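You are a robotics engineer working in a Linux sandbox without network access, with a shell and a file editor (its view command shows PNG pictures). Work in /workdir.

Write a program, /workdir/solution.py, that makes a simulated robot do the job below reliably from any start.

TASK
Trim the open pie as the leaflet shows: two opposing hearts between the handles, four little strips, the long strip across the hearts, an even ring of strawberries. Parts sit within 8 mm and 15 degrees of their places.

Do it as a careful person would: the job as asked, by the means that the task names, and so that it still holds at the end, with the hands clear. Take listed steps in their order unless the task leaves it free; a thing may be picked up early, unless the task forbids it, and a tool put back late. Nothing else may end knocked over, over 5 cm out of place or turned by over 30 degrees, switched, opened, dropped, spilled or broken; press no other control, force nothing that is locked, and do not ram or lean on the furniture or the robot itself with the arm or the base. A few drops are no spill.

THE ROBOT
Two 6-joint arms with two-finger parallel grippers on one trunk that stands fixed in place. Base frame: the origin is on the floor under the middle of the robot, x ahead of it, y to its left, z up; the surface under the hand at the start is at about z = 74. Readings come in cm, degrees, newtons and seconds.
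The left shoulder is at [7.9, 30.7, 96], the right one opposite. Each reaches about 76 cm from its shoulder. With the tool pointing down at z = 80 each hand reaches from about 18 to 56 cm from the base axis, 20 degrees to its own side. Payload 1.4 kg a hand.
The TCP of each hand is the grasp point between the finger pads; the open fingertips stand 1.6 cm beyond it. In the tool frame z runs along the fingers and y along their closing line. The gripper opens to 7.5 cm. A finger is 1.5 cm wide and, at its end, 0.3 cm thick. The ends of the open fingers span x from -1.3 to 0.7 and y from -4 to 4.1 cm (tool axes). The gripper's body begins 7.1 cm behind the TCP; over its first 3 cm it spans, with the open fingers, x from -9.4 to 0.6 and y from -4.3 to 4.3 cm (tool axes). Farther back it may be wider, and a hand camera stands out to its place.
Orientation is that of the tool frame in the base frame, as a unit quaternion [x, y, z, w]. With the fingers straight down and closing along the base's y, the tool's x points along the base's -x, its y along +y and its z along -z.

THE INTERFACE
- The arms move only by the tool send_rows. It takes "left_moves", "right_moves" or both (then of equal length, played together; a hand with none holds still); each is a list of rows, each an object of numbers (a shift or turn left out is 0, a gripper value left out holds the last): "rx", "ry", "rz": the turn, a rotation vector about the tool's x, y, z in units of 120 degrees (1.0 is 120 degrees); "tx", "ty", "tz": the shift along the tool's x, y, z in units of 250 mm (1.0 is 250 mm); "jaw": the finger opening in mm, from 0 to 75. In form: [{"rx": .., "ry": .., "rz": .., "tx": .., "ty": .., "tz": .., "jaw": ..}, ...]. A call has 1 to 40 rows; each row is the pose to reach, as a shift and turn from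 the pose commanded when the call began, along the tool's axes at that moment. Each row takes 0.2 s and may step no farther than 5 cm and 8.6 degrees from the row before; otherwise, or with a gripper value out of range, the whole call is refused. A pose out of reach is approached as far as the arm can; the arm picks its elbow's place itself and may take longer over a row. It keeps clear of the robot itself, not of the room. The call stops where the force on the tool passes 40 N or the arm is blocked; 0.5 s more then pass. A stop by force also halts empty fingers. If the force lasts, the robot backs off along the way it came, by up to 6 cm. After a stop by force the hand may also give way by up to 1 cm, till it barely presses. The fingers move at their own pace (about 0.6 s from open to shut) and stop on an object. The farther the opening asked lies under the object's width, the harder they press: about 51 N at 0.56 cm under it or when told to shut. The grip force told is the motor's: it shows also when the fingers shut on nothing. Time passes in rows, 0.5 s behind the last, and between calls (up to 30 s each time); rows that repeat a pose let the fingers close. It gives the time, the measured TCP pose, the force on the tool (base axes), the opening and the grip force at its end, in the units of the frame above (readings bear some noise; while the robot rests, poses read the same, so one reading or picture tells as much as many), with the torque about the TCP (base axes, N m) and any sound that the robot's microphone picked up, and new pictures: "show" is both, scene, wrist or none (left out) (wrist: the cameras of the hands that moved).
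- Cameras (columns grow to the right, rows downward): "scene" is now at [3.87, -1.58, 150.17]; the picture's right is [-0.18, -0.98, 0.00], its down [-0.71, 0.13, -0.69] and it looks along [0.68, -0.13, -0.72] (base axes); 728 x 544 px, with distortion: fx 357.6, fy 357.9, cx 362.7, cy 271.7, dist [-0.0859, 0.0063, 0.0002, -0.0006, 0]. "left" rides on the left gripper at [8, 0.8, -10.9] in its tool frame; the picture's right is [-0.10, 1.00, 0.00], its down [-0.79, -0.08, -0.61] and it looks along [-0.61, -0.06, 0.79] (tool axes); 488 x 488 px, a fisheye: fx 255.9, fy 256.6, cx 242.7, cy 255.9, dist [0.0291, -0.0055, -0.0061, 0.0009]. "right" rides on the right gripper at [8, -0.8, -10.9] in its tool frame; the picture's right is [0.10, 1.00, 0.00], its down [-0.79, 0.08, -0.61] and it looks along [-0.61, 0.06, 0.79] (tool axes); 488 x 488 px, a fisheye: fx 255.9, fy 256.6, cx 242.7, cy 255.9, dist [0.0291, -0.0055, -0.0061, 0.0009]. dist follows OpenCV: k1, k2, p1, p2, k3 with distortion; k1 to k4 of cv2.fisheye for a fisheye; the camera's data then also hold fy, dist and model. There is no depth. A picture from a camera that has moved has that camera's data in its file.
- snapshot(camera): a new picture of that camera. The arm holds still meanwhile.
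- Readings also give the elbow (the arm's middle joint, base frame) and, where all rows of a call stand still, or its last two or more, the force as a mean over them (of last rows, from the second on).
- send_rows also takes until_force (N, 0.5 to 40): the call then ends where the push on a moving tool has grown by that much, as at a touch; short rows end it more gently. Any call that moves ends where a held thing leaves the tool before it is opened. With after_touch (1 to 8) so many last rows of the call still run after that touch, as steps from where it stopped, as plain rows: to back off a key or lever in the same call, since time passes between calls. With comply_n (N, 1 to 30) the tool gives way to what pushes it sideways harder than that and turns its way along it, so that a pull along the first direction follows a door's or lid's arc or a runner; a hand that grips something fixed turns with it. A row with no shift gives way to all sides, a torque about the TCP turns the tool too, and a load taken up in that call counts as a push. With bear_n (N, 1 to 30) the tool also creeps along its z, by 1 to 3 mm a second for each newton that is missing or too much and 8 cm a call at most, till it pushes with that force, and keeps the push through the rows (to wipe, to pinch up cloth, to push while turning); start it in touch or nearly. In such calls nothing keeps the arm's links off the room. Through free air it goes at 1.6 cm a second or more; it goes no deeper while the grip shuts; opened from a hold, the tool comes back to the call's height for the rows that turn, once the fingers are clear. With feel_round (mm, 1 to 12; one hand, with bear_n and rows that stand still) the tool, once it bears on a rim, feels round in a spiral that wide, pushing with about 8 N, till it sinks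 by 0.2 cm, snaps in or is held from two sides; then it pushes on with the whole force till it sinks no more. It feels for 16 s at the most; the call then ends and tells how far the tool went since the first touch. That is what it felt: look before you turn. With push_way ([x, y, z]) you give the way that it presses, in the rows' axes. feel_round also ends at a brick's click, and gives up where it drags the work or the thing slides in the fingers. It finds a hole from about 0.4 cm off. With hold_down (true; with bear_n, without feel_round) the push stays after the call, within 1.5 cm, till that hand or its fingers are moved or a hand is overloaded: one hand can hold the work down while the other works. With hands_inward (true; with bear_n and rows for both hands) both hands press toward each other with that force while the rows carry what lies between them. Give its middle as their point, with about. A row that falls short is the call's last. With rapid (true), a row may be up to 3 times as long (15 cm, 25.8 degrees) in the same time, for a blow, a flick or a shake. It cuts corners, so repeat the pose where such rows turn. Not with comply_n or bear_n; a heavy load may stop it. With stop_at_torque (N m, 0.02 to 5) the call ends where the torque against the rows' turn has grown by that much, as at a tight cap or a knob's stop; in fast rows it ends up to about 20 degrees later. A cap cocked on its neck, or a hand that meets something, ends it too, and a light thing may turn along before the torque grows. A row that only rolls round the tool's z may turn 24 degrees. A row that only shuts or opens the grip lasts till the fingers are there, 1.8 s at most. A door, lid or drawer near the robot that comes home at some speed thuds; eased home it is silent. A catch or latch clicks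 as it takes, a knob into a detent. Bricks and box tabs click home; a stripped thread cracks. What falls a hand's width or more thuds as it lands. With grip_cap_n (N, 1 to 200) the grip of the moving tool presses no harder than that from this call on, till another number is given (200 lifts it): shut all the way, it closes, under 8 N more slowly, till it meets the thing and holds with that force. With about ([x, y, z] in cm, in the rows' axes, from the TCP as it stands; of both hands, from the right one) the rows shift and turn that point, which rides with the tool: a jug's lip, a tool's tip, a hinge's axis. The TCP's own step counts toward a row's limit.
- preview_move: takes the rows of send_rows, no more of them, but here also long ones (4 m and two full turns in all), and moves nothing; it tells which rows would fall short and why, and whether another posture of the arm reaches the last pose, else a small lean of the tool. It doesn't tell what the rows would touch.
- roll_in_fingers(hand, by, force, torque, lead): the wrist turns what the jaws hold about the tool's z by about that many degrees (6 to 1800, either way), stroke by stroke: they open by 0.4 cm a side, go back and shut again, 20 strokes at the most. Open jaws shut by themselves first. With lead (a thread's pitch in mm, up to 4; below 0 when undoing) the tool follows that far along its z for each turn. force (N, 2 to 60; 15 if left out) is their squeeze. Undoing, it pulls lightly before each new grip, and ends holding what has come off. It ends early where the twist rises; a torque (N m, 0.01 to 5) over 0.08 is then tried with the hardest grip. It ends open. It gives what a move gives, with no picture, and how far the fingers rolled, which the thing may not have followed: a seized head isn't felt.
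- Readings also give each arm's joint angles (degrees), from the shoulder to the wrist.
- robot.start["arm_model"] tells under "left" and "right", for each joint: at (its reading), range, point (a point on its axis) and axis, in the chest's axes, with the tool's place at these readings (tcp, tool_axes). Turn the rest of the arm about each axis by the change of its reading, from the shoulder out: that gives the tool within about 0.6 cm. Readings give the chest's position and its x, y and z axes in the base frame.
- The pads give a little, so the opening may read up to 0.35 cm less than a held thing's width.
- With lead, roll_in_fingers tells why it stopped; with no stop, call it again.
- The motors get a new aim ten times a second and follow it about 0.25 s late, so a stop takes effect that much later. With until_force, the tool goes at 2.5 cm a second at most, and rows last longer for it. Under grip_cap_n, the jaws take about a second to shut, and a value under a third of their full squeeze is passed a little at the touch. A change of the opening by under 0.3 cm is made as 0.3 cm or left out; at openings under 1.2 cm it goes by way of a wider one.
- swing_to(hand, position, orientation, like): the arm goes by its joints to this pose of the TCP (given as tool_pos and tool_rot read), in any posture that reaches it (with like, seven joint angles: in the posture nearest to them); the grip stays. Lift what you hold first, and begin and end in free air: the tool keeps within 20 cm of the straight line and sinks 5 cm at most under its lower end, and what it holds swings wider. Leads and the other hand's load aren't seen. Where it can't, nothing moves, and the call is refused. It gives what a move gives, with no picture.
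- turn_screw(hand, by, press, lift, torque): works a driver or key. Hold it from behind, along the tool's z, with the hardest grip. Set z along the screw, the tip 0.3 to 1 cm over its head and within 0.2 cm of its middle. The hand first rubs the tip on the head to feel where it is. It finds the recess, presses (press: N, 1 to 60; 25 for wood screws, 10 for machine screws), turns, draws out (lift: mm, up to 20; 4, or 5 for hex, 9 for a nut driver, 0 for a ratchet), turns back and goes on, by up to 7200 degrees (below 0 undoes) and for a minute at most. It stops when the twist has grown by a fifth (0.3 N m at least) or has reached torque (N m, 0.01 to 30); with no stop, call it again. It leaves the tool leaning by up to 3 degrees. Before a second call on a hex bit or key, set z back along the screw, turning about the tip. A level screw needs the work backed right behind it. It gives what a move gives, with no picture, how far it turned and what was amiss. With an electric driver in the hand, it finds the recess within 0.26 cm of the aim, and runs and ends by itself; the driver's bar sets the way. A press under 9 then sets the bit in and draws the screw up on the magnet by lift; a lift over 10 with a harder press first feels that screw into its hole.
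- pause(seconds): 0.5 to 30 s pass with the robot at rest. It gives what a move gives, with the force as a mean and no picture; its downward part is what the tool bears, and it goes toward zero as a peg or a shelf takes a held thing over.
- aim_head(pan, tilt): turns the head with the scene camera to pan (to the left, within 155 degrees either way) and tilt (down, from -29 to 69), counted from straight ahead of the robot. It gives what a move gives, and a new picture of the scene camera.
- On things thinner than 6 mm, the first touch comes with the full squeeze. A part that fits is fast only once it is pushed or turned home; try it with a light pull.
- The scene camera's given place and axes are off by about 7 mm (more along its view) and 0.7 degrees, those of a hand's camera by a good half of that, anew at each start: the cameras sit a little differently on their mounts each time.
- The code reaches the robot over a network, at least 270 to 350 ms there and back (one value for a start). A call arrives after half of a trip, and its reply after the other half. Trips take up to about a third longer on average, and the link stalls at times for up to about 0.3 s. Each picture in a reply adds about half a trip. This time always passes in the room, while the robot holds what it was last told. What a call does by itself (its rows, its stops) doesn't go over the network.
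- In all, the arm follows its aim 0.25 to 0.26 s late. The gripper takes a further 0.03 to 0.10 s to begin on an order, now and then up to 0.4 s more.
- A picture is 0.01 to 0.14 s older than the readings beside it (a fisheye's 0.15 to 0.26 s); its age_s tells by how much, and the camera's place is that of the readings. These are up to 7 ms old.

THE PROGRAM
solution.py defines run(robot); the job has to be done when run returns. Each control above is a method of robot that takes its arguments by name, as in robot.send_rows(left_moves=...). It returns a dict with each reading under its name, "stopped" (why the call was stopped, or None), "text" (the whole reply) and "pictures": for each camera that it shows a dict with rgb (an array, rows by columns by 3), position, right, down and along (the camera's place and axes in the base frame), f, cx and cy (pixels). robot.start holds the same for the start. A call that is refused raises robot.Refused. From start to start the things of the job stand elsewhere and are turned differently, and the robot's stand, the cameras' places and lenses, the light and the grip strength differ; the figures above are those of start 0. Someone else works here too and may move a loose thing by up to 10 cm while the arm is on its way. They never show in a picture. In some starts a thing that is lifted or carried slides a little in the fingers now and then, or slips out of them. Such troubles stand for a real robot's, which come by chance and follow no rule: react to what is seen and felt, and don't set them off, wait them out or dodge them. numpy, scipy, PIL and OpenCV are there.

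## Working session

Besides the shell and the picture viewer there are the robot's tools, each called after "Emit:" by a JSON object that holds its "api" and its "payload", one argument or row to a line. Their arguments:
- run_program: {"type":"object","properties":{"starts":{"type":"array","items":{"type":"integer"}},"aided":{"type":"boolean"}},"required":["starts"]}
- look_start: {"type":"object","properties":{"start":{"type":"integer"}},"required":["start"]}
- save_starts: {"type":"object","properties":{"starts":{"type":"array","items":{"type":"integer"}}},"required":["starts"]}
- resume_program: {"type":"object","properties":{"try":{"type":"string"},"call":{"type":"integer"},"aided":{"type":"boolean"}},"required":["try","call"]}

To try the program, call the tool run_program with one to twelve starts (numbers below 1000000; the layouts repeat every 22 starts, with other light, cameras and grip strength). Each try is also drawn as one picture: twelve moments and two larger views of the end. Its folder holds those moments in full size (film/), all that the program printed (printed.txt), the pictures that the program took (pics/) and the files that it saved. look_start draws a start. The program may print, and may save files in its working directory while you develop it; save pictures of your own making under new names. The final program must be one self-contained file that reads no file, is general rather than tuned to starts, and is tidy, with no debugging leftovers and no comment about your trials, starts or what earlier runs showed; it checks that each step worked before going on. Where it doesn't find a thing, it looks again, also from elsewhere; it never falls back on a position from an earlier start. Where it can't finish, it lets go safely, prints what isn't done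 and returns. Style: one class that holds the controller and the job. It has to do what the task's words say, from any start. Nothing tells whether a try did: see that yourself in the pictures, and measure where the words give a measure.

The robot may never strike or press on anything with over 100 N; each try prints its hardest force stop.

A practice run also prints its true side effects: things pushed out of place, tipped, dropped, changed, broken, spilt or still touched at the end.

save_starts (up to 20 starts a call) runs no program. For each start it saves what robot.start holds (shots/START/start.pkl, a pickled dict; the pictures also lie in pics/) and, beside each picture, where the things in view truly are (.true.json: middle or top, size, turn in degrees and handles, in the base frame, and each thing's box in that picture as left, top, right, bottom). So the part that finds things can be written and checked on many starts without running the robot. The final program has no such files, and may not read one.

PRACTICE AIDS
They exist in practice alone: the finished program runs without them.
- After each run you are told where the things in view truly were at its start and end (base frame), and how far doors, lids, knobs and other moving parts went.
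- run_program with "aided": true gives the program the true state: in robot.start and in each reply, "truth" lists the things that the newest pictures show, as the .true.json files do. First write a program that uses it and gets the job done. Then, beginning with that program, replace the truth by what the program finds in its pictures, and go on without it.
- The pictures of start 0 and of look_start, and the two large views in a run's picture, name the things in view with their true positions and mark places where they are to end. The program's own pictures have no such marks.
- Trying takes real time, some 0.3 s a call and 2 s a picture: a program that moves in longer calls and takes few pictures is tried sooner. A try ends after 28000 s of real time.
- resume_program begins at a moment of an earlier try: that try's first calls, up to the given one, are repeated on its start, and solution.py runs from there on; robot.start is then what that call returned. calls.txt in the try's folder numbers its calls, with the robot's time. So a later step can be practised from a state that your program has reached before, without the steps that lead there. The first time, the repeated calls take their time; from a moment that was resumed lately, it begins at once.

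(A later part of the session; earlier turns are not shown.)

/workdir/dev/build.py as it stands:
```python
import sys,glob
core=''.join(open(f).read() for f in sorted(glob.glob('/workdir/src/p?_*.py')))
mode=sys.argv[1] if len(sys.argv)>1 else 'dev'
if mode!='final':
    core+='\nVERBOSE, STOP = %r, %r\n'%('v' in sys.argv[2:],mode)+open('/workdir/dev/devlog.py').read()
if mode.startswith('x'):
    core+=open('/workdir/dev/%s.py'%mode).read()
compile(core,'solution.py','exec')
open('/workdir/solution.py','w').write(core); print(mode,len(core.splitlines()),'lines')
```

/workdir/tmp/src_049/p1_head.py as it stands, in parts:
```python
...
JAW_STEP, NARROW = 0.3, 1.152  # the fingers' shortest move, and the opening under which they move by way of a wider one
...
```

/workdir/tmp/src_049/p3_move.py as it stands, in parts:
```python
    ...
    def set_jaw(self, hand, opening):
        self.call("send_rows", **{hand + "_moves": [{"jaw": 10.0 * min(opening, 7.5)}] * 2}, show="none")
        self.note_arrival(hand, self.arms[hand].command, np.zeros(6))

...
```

```bash
cd /workdir && cp solution.py tmp/final_051.py && cat > solution.py <<'EOF'
def run(robot):
    def jaw(o):
        r = robot.send_rows(left_moves=[{"jaw": 10.0 * o}] * 2, show="none")
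        print("  ask %.3f -> %.3f force %.1f t %.1f" % (o, r["left_gripper_width"], r["left_grip_force"], r["t"]), r["stopped"] or "")
        return r["left_gripper_width"]
    def wait():
        r = robot.pause(seconds=0.5)
        print("  wait -> %.3f force %.1f" % (r["left_gripper_width"], r["left_grip_force"]))
    print("start", robot.start["left_gripper_width"], robot.start["left_tool_pos"], robot.start["right_tool_pos"])
    for attempt in range(4):
        print("attempt", attempt)
        if attempt:
            jaw(1.78)
        start = jaw(1.335 - 0.02 * attempt)
        up = start - 1.152 > 0.18
        jaw(max(start - 0.216, 1.152) if up else start - 0.27)
        wait()
    robot.snapshot(camera="left")
EOF
python - <<'EOF'
import glob
print([p.split('/')[-1] for p in sorted(glob.glob('/workdir/runs/051_start219/pics/*.png'))][:60])
EOF
```

```text
['000_left.png', '000_right.png', '000_scene.png', '003_scene.png', '006_left.png', '007_left.png', '009_left.png', '011_left.png', '012_left.png', '017_right.png', '019_right.png', '021_right.png', '022_right.png', '024_right.png', '027_scene.png', '030_right.png', '031_right.png', '038_right.png', '039_right.png', '041_right.png', '047_right.png', '052_left.png', '056_right.png', '058_left.png', '063_right.png', '086_scene.png', '088_left.png', '092_right.png', '094_left.png', '097_right.png', '123_scene.png', '125_left.png', '126_left.png', '147_left.png', '148_left.png', '149_left.png', '153_left.png', '154_left.png', '155_left.png', '161_left.png', '162_left.png', '163_left.png', '167_left.png', '168_left.png', '170_left.png', '178_left.png', '179_left.png', '181_left.png', '186_left.png', '187_left.png', '188_left.png', '195_left.png', '196_left.png', '197_left.png', '201_left.png', '203_left.png', '204_left.png',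 '210_left.png', '211_left.png', '212_left.png']
```

Emit:
{"api": "resume_program", "payload": {
  "try": "051_start219",
  "call": 201
}}

```text
start 219: the program ran to its end; ended at 556 s after 16 calls; force stops 0; side effects: tart band is still touched; picture: runs/052_start219/film.png
truly, at the start (base frame, cm): thick pastry heart middle [52.3, 35.3, 75.2], turned -77.0 degrees; thick pastry heart middle [58.2, 26.1, 75.2], turned 48.0 degrees; little pastry strip middle [43.3, 34.6, 75.2], turned 17.0 degrees; little pastry strip middle [45.0, 30.2, 75.2], turned 25.0 degrees; little pastry strip middle [46.7, 25.8, 75.2], turned 17.0 degrees; little pastry strip middle [48.4, 21.4, 75.2], turned 25.0 degrees; long pastry strip middle [53.5, 18.0, 75.2], turned 23.0 degrees; hulled strawberry middle [59.9, -58.0, 75.7], turned 63.0 degrees; hulled strawberry middle [43.0, -26.2, 75.7], turned -52.0 degrees; hulled strawberry middle [72.8, -27.4, 75.7], turned -90.0 degrees; hulled strawberry middle [67.9, -31.9, 75.7], turned -176.0 degrees; hulled strawberry middle [61.9, -41.6, 76.5], turned -154.0 degrees; hulled strawberry middle [42.3, -20.7, 75.7], turned -59.0 degrees; hulled strawberry middle [40.7, -32.0, 75.7], turned -134.0 degrees; hulled strawberry middle [55.1, -40.2, 76.5], turned 64.0 degrees; hulled strawberry middle [60.2, -47.9, 76.5], turned -58.0 degrees
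truly, at the end (base frame, cm): thick pastry heart middle [45.8, -2.5, 78.7], turned -89.0 degrees; thick pastry heart middle [46.0, -8.4, 78.7], turned 92.0 degrees; little pastry strip middle [41.1, -2.8, 78.7], turned 62.0 degrees; little pastry strip middle [40.9, -8.4, 78.7], turned -60.0 degrees; little pastry strip middle [50.8, -2.7, 78.7], turned -60.0 degrees; little pastry strip middle [50.6, -8.0, 78.7], turned 62.0 degrees; long pastry strip middle [53.5, 17.9, 75.2], turned 23.0 degrees; hulled strawberry middle [59.9, -58.0, 75.7], turned 63.0 degrees; hulled strawberry middle [43.0, -26.2, 75.7], turned -52.0 degrees; hulled strawberry middle [72.8, -27.4, 75.7], turned -90.0 degrees; hulled strawberry middle [67.9, -31.9, 75.7], turned -176.0 degrees; hulled strawberry middle [61.9, -41.6, 76.5], turned -154.0 degrees; hulled strawberry middle [35.0, -27.1, 75.7], turned -119.0 degrees; hulled strawberry middle [40.7, -32.0, 75.7], turned -134.0 degrees; hulled strawberry middle [55.1, -40.2, 76.5], turned 64.0 degrees; hulled strawberry middle [60.2, -47.9, 76.5], turned -58.0 degrees
start 2.36 [53.15, 17.57, 76.52] [17.1, -50.89, 99.57]
attempt 0
  ask 1.335 -> 1.360 force 0.1 t 535.1 
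  ask 1.152 -> 1.070 force 0.6 t 536.4 
  wait -> 1.070 force 0.7
attempt 1
  ask 1.780 -> 1.770 force 0.1 t 539.2 
  ask 1.315 -> 1.280 force 0.0 t 540.5 
  ask 1.010 -> 1.050 force 0.1 t 542.9 
  wait -> 1.050 force 0.1
attempt 2
  ask 1.780 -> 1.750 force 0.2 t 545.6 
  ask 1.295 -> 1.260 force 0.0 t 546.8 
  ask 0.990 -> 1.040 force 0.0 t 548.6 
  wait -> 1.040 force 0.0
attempt 3
  ask 1.780 -> 1.730 force 0.0 t 551.4 
  ask 1.275 -> 1.240 force 0.0 t 552.7 
  ask 0.970 -> 1.040 force 0.0 t 554.2 
  wait -> 1.040 force 0.1
```

```bash
cd /workdir && grep -n "grip_cap" src/*.py; cat > solution.py <<'EOF'
def run(robot):
    last = [robot.start["t"]]
    def jaw(o):
        r = robot.send_rows(left_moves=[{"jaw": 10.0 * o}] * 2, show="none")
        print("%.3f>%.2f/%.1f(%.1fs)%s" % (o, r["left_gripper_width"], r["left_grip_force"], r["t"] - last[0], "!" * bool(r["stopped"])), end=" ")
        last[0] = r["t"]
        return r["left_gripper_width"]
    def wait():
        r = robot.pause(seconds=0.5)
        last[0] = r["t"]
        print("wait %.2f/%.1f" % (r["left_gripper_width"], r["left_grip_force"]))
    for first in (1.335, 1.315, 1.28):
        for step in (0.22, 0.25, 0.27, 0.29, 0.31, 0.33):
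            jaw(1.78)
            start = jaw(first)
            jaw(start - step)
            wait()
    for ask in (1.1, 1.06, 1.03, 1.0, 0.97):
        jaw(1.78)
        jaw(ask)
        wait()
EOF
```

```text
(no output)
```

Emit:
{"api": "resume_program", "payload": {
  "try": "051_start219",
  "call": 201
}}

```text
start 219: the program ran to its end; ended at 655 s after 87 calls; force stops 0; side effects: tart board is still touched; picture: runs/053_start219/film.png
truly, at the start (base frame, cm): thick pastry heart middle [52.3, 35.3, 75.2], turned -77.0 degrees; thick pastry heart middle [58.2, 26.1, 75.2], turned 48.0 degrees; little pastry strip middle [43.3, 34.6, 75.2], turned 17.0 degrees; little pastry strip middle [45.0, 30.2, 75.2], turned 25.0 degrees; little pastry strip middle [46.7, 25.8, 75.2], turned 17.0 degrees; little pastry strip middle [48.4, 21.4, 75.2], turned 25.0 degrees; long pastry strip middle [53.5, 18.0, 75.2], turned 23.0 degrees; hulled strawberry middle [59.9, -58.0, 75.7], turned 63.0 degrees; hulled strawberry middle [43.0, -26.2, 75.7], turned -52.0 degrees; hulled strawberry middle [72.8, -27.4, 75.7], turned -90.0 degrees; hulled strawberry middle [67.9, -31.9, 75.7], turned -176.0 degrees; hulled strawberry middle [61.9, -41.6, 76.5], turned -154.0 degrees; hulled strawberry middle [42.3, -20.7, 75.7], turned -59.0 degrees; hulled strawberry middle [40.7, -32.0, 75.7], turned -134.0 degrees; hulled strawberry middle [55.1, -40.2, 76.5], turned 64.0 degrees; hulled strawberry middle [60.2, -47.9, 76.5], turned -58.0 degrees
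truly, at the end (base frame, cm): thick pastry heart middle [45.8, -2.5, 78.7], turned -89.0 degrees; thick pastry heart middle [46.0, -8.4, 78.7], turned 92.0 degrees; little pastry strip middle [41.1, -2.8, 78.7], turned 62.0 degrees; little pastry strip middle [40.9, -8.4, 78.7], turned -60.0 degrees; little pastry strip middle [50.8, -2.7, 78.7], turned -60.0 degrees; little pastry strip middle [50.6, -8.0, 78.7], turned 62.0 degrees; long pastry strip middle [53.7, 17.8, 75.2], turned 23.0 degrees; hulled strawberry middle [59.9, -58.0, 75.7], turned 63.0 degrees; hulled strawberry middle [43.0, -26.2, 75.7], turned -52.0 degrees; hulled strawberry middle [72.8, -27.4, 75.7], turned -90.0 degrees; hulled strawberry middle [67.9, -31.9, 75.7], turned -176.0 degrees; hulled strawberry middle [61.9, -41.6, 76.5], turned -154.0 degrees; hulled strawberry middle [35.0, -27.1, 75.7], turned -119.0 degrees; hulled strawberry middle [40.7, -32.0, 75.7], turned -134.0 degrees; hulled strawberry middle [55.1, -40.2, 76.5], turned 64.0 degrees; hulled strawberry middle [60.2, -47.9, 76.5], turned -58.0 degrees
1.780>1.77/0.1(1.5s) 1.335>1.36/0.0(1.3s) 1.140>1.16/0.1(1.8s) wait 1.16/0.1
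1.780>1.75/0.0(1.3s) 1.335>1.34/0.1(1.5s) 1.090>1.05/0.5(1.2s) wait 1.05/0.0
1.780>1.77/0.0(1.5s) 1.335>1.38/0.1(1.4s) 1.110>1.07/0.5(1.6s) wait 1.07/0.8
1.780>1.77/0.1(1.5s) 1.335>1.38/0.1(1.2s) 1.090>1.09/0.3(1.3s) wait 1.09/0.3
1.780>1.79/0.1(1.5s) 1.335>1.38/0.1(1.3s) 1.070>1.09/0.5(1.3s) wait 1.09/0.2
1.780>1.79/0.1(1.5s) 1.335>1.29/0.1(1.3s) 0.960>0.71/10.0(1.2s) wait 1.02/0.1
1.780>1.82/0.0(1.5s) 1.315>1.33/0.0(1.4s) 1.110>1.16/0.0(1.3s) wait 1.16/0.0
1.780>1.75/0.1(1.4s) 1.315>1.34/0.2(1.5s) 1.090>1.07/0.1(1.8s) wait 1.07/0.1
1.780>1.77/0.1(1.5s) 1.315>1.28/0.1(1.3s) 1.010>1.04/0.0(1.3s) wait 1.04/0.0
1.780>1.73/0.0(1.4s) 1.315>1.33/0.0(1.3s) 1.040>1.04/0.1(1.3s) wait 1.04/0.0
1.780>1.73/0.1(1.5s) 1.315>1.33/0.0(1.2s) 1.020>1.04/0.0(1.3s) wait 1.04/0.0
1.780>1.72/0.0(1.4s) 1.315>1.33/0.0(1.3s) 1.000>1.04/0.1(1.3s) wait 1.02/0.0
1.780>1.82/0.0(1.5s) 1.280>1.33/0.2(1.3s) 1.110>1.10/0.0(1.5s) wait 1.10/0.1
1.780>1.80/0.1(1.4s) 1.280>1.31/0.1(1.5s) 1.060>1.09/0.1(1.8s) wait 1.09/0.1
1.780>1.79/0.0(1.5s) 1.280>1.29/0.1(1.5s) 1.020>0.99/0.3(1.2s) wait 0.99/0.3
1.780>1.79/0.1(1.5s) 1.280>1.28/0.0(1.5s) 0.990>0.97/0.3(1.2s) wait 0.97/0.2
1.780>1.77/0.1(1.5s) 1.280>1.28/0.1(1.4s) 0.970>0.95/1.3(1.3s) wait 0.95/0.9
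1.780>1.77/0.0(1.4s) 1.280>1.26/0.1(1.3s) 0.930>0.94/0.4(1.3s) wait 0.94/1.1
1.780>1.73/0.1(1.5s) 1.100>1.12/0.1(1.5s) wait 1.12/0.0
1.780>1.82/0.0(1.5s) 1.060>1.02/0.0(1.5s) wait 1.02/0.3
1.780>1.82/0.1(1.5s) 1.030>1.02/0.0(1.5s) wait 1.02/0.0
1.780>1.82/0.0(1.5s) 1.000>1.02/0.1(1.4s) wait 1.02/0.1
1.780>1.80/0.0(1.3s) 0.970>1.00/0.1(1.4s) wait 1.00/0.0
```

```bash
cd /workdir && cat > solution.py <<'EOF'
def run(robot):
    def jaw(o):
        r = robot.send_rows(left_moves=[{"jaw": 10.0 * o}] * 2, show="none")
        print("%.3f>%.2f/%.1f%s" % (o, r["left_gripper_width"], r["left_grip_force"], "!" * bool(r["stopped"])), end=" ")
        return r["left_gripper_width"]
    def wait():
        f = []
        for _ in range(2):
            r = robot.pause(seconds=0.5)
            f.append(r["left_grip_force"])
        print("wait %.2f" % r["left_gripper_width"], f)
        return sum(f) / 2
    for rounds in range(3):
        for attempt in range(0 if rounds == 0 else 3, 8):
            if attempt:
                jaw(1.78)
            start = jaw(1.335 - 0.02 * attempt)
            up = start - 1.152 > 0.18
            jaw(max(start - 0.216, 1.152) if up else start - 0.27)
            if wait() > 0.85 and rounds == 2:
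                break
    r = robot.send_rows(left_moves=[{"tz": -0.02 * k} for k in range(1, 9)], show="wrist")
    print("lifted", r["left_gripper_width"], r["left_grip_force"], r["stopped"])
EOF
```

```text
(no output)
```

Emit:
{"api": "resume_program", "payload": {
  "try": "051_start219",
  "call": 201
}}

```text
start 219: the program ran to its end; ended at 663 s after 90 calls; force stops 0; side effects: tart band is still touched; picture: runs/054_start219/film.png
truly, at the start (base frame, cm): thick pastry heart middle [52.3, 35.3, 75.2], turned -77.0 degrees; thick pastry heart middle [58.2, 26.1, 75.2], turned 48.0 degrees; little pastry strip middle [43.3, 34.6, 75.2], turned 17.0 degrees; little pastry strip middle [45.0, 30.2, 75.2], turned 25.0 degrees; little pastry strip middle [46.7, 25.8, 75.2], turned 17.0 degrees; little pastry strip middle [48.4, 21.4, 75.2], turned 25.0 degrees; long pastry strip middle [53.5, 18.0, 75.2], turned 23.0 degrees; hulled strawberry middle [59.9, -58.0, 75.7], turned 63.0 degrees; hulled strawberry middle [43.0, -26.2, 75.7], turned -52.0 degrees; hulled strawberry middle [72.8, -27.4, 75.7], turned -90.0 degrees; hulled strawberry middle [67.9, -31.9, 75.7], turned -176.0 degrees; hulled strawberry middle [61.9, -41.6, 76.5], turned -154.0 degrees; hulled strawberry middle [42.3, -20.7, 75.7], turned -59.0 degrees; hulled strawberry middle [40.7, -32.0, 75.7], turned -134.0 degrees; hulled strawberry middle [55.1, -40.2, 76.5], turned 64.0 degrees; hulled strawberry middle [60.2, -47.9, 76.5], turned -58.0 degrees
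truly, at the end (base frame, cm): thick pastry heart middle [45.8, -2.5, 78.7], turned -89.0 degrees; thick pastry heart middle [46.0, -8.4, 78.7], turned 92.0 degrees; little pastry strip middle [41.1, -2.8, 78.7], turned 62.0 degrees; little pastry strip middle [40.9, -8.4, 78.7], turned -60.0 degrees; little pastry strip middle [50.8, -2.7, 78.7], turned -60.0 degrees; little pastry strip middle [50.6, -8.0, 78.7], turned 62.0 degrees; long pastry strip middle [51.7, 17.0, 77.4], turned 22.0 degrees; hulled strawberry middle [59.9, -58.0, 75.7], turned 63.0 degrees; hulled strawberry middle [43.0, -26.2, 75.7], turned -52.0 degrees; hulled strawberry middle [72.8, -27.4, 75.7], turned -90.0 degrees; hulled strawberry middle [67.9, -31.9, 75.7], turned -176.0 degrees; hulled strawberry middle [61.9, -41.6, 76.5], turned -154.0 degrees; hulled strawberry middle [35.0, -27.1, 75.7], turned -119.0 degrees; hulled strawberry middle [40.7, -32.0, 75.7], turned -134.0 degrees; hulled strawberry middle [55.1, -40.2, 76.5], turned 64.0 degrees; hulled strawberry middle [60.2, -47.9, 76.5], turned -58.0 degrees
1.335>1.36/0.1 1.152>1.07/0.6 wait 1.07 [0.7, 0.9]
1.780>1.77/0.0 1.315>1.28/0.0 1.010>1.36/0.1 wait 1.05 [0.2, 0.0]
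1.780>1.77/0.1 1.295>1.26/0.0 0.990>0.94/1.2 wait 0.94 [1.5, 1.2]
1.780>1.73/0.1 1.275>1.24/0.0 0.970>1.04/0.1 wait 1.04 [0.0, 0.0]
1.780>1.72/0.1 1.255>1.22/0.0 0.950>1.02/0.0 wait 1.02 [0.0, 0.1]
1.780>1.82/0.2 1.235>1.22/0.1 0.950>0.92/1.3 wait 0.92 [1.9, 1.3]
1.780>1.82/0.0 1.215>1.22/0.0 0.950>0.97/0.0 wait 0.97 [0.2, 0.1]
1.780>1.77/0.0 1.195>1.17/0.0 0.900>0.88/1.2 wait 0.88 [0.6, 0.3]
1.780>1.79/0.0 1.275>1.28/0.1 1.010>0.95/0.0 wait 0.95 [0.0, 0.1]
1.780>1.75/0.1 1.255>1.26/0.1 0.990>0.90/0.7 wait 0.90 [0.0, 0.2]
1.780>1.80/0.2 1.235>1.21/0.0 0.940>0.97/0.1 wait 0.97 [0.0, 0.1]
1.780>1.77/0.1 1.215>1.17/0.0 0.900>0.99/0.1 wait 0.99 [0.1, 0.1]
1.780>1.79/0.0 1.195>1.19/0.1 0.920>1.00/0.0 wait 1.00 [0.1, 0.1]
1.780>1.80/0.0 1.275>1.29/0.1 1.020>1.00/0.1 wait 1.00 [0.1, 0.1]
1.780>1.79/0.1 1.255>1.29/0.1 1.020>0.99/0.0 wait 0.99 [0.1, 0.1]
1.780>1.79/0.1 1.235>1.28/0.1 1.010>0.97/0.0 wait 0.97 [0.1, 0.0]
1.780>1.77/0.1 1.215>1.26/0.1 0.990>0.92/0.2 wait 0.92 [0.1, 0.1]
1.780>1.80/0.0 1.195>1.21/0.0 0.940>0.90/1.1 wait 0.88 [0.4, 1.1]
lifted 0.9 1.3 None
```

```bash
cd /workdir && cat > solution.py <<'EOF'
def run(robot):
    def jaw(o):
        r = robot.send_rows(left_moves=[{"jaw": 10.0 * o}] * 2, show="none")
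        print("%.3f>%.2f/%.1f%s" % (o, r["left_gripper_width"], r["left_grip_force"], "!" * bool(r["stopped"])), end=" ")
        return r["left_gripper_width"]
    for attempt in range(4):
        if attempt:
            jaw(1.78)
        start = jaw(1.335 - 0.02 * attempt)
        up = start - 1.152 > 0.18
        jaw(max(start - 0.216, 1.152) if up else start - 0.27)
        r = robot.pause(seconds=0.5)
        print("wait", r["left_gripper_width"], r["left_grip_force"])
    robot.snapshot(camera="left")
    r = robot.send_rows(left_moves=[{"tz": -0.02 * k} for k in range(1, 9)], show="wrist")
    print("lifted", r["left_gripper_width"], r["left_grip_force"], r["stopped"])
EOF
```

```text
(no output)
```

Emit:
{"api": "resume_program", "payload": {
  "try": "051_start219",
  "call": 201
}}

```text
start 219: the program ran to its end; ended at 559 s after 17 calls; force stops 0; side effects: none; picture: runs/055_start219/film.png
truly, at the start (base frame, cm): thick pastry heart middle [52.3, 35.3, 75.2], turned -77.0 degrees; thick pastry heart middle [58.2, 26.1, 75.2], turned 48.0 degrees; little pastry strip middle [43.3, 34.6, 75.2], turned 17.0 degrees; little pastry strip middle [45.0, 30.2, 75.2], turned 25.0 degrees; little pastry strip middle [46.7, 25.8, 75.2], turned 17.0 degrees; little pastry strip middle [48.4, 21.4, 75.2], turned 25.0 degrees; long pastry strip middle [53.5, 18.0, 75.2], turned 23.0 degrees; hulled strawberry middle [59.9, -58.0, 75.7], turned 63.0 degrees; hulled strawberry middle [43.0, -26.2, 75.7], turned -52.0 degrees; hulled strawberry middle [72.8, -27.4, 75.7], turned -90.0 degrees; hulled strawberry middle [67.9, -31.9, 75.7], turned -176.0 degrees; hulled strawberry middle [61.9, -41.6, 76.5], turned -154.0 degrees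; hulled strawberry middle [42.3, -20.7, 75.7], turned -59.0 degrees; hulled strawberry middle [40.7, -32.0, 75.7], turned -134.0 degrees; hulled strawberry middle [55.1, -40.2, 76.5], turned 64.0 degrees; hulled strawberry middle [60.2, -47.9, 76.5], turned -58.0 degrees
truly, at the end (base frame, cm): thick pastry heart middle [45.8, -2.5, 78.7], turned -89.0 degrees; thick pastry heart middle [46.0, -8.4, 78.7], turned 92.0 degrees; little pastry strip middle [41.1, -2.8, 78.7], turned 62.0 degrees; little pastry strip middle [40.9, -8.4, 78.7], turned -60.0 degrees; little pastry strip middle [50.8, -2.7, 78.7], turned -60.0 degrees; little pastry strip middle [50.6, -8.0, 78.7], turned 62.0 degrees; long pastry strip middle [53.4, 17.8, 75.2], turned 22.0 degrees; hulled strawberry middle [59.9, -58.0, 75.7], turned 63.0 degrees; hulled strawberry middle [43.0, -26.2, 75.7], turned -52.0 degrees; hulled strawberry middle [72.8, -27.4, 75.7], turned -90.0 degrees; hulled strawberry middle [67.9, -31.9, 75.7], turned -176.0 degrees; hulled strawberry middle [61.9, -41.6, 76.5], turned -154.0 degrees; hulled strawberry middle [35.0, -27.1, 75.7], turned -119.0 degrees; hulled strawberry middle [40.7, -32.0, 75.7], turned -134.0 degrees; hulled strawberry middle [55.1, -40.2, 76.5], turned 64.0 degrees; hulled strawberry middle [60.2, -47.9, 76.5], turned -58.0 degrees
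1.335>1.36/0.1 1.152>1.07/0.6 wait 1.07 0.7
1.780>1.77/0.1 1.315>1.28/0.0 1.010>1.05/0.1 wait 1.05 0.1
1.780>1.75/0.2 1.295>1.26/0.0 0.990>1.04/0.0 wait 1.04 0.0
1.780>1.73/0.0 1.275>1.24/0.0 0.970>1.04/0.0 wait 1.04 0.1
lifted 1.04 0.2 None
```

```bash
cd /workdir && cp tmp/final_051.py solution.py && ls runs/055_start219/pics runs/054_start219/pics && python - <<'EOF'
import cv2,glob,numpy as np
fs=sorted(glob.glob('runs/055_start219/pics/*left.png'))[-2:]+sorted(glob.glob('runs/054_start219/pics/*left.png'))[-1:]
print(fs)
cv2.imwrite('tmp/v.png',np.hstack([cv2.resize(cv2.imread(f)[200:360,165:325],None,fx=3.5,fy=3.5,interpolation=cv2.INTER_CUBIC) for f in fs]))
EOF
```

```text
runs/054_start219/pics:
337_left.json
337_left.png

runs/055_start219/pics:
259_left.json
259_left.png
260_left.json
260_left.png
['runs/055_start219/pics/259_left.png', 'runs/055_start219/pics/260_left.png', 'runs/054_start219/pics/337_left.png']
```

View /workdir/tmp/v.png

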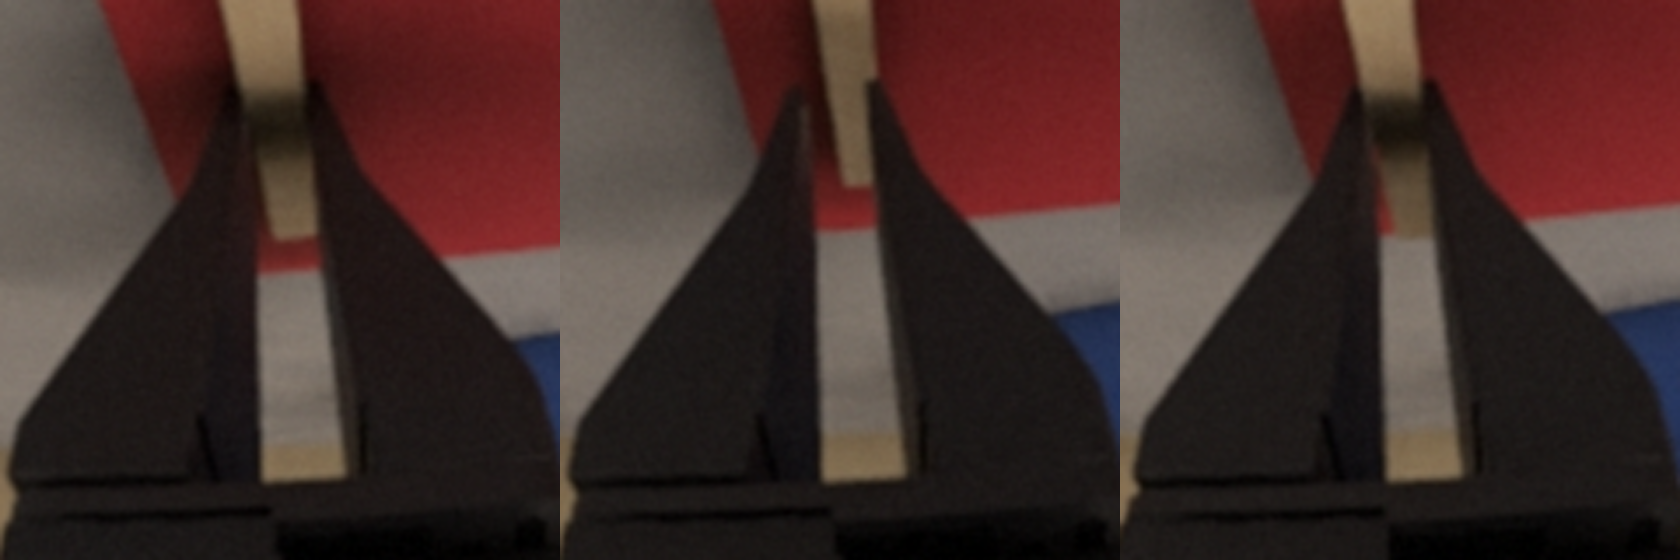

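```bash
cd /workdir && python - <<'EOF'
import sys; sys.path.insert(0,'dev'); from ed import *
rep('3','''        for attempt in range(4):
            if attempt:
                self.set_jaw(hand, hold.jaw)
            self.set_jaw(hand, max(hold.width - 0.12 - 0.07 * attempt, 1.035 - 0.02 * attempt) + JAW_STEP)
''','''        squeezes = 0.12 + 0.07 * np.arange(4) if hold.width > NARROW else 0.065 + 0.025 * np.arange(8)
        for attempt, squeeze in enumerate(squeezes):
            if attempt:
                self.set_jaw(hand, hold.jaw)
            self.set_jaw(hand, hold.width - squeeze + JAW_STEP)
''')
EOF
python dev/build.py final && diff tmp/final_051.py solution.py; awk 'length>120' solution.py | wc -l
```

```text
final 1686 lines
999c999,1000
<         for attempt in range(4):
---
>         squeezes = 0.12 + 0.07 * np.arange(4) if hold.width > NARROW else 0.065 + 0.025 * np.arange(8)
>         for attempt, squeeze in enumerate(squeezes):
1002c1003
<             self.set_jaw(hand, max(hold.width - 0.12 - 0.07 * attempt, 1.035 - 0.02 * attempt) + JAW_STEP)
---
>             self.set_jaw(hand, hold.width - squeeze + JAW_STEP)
0
```

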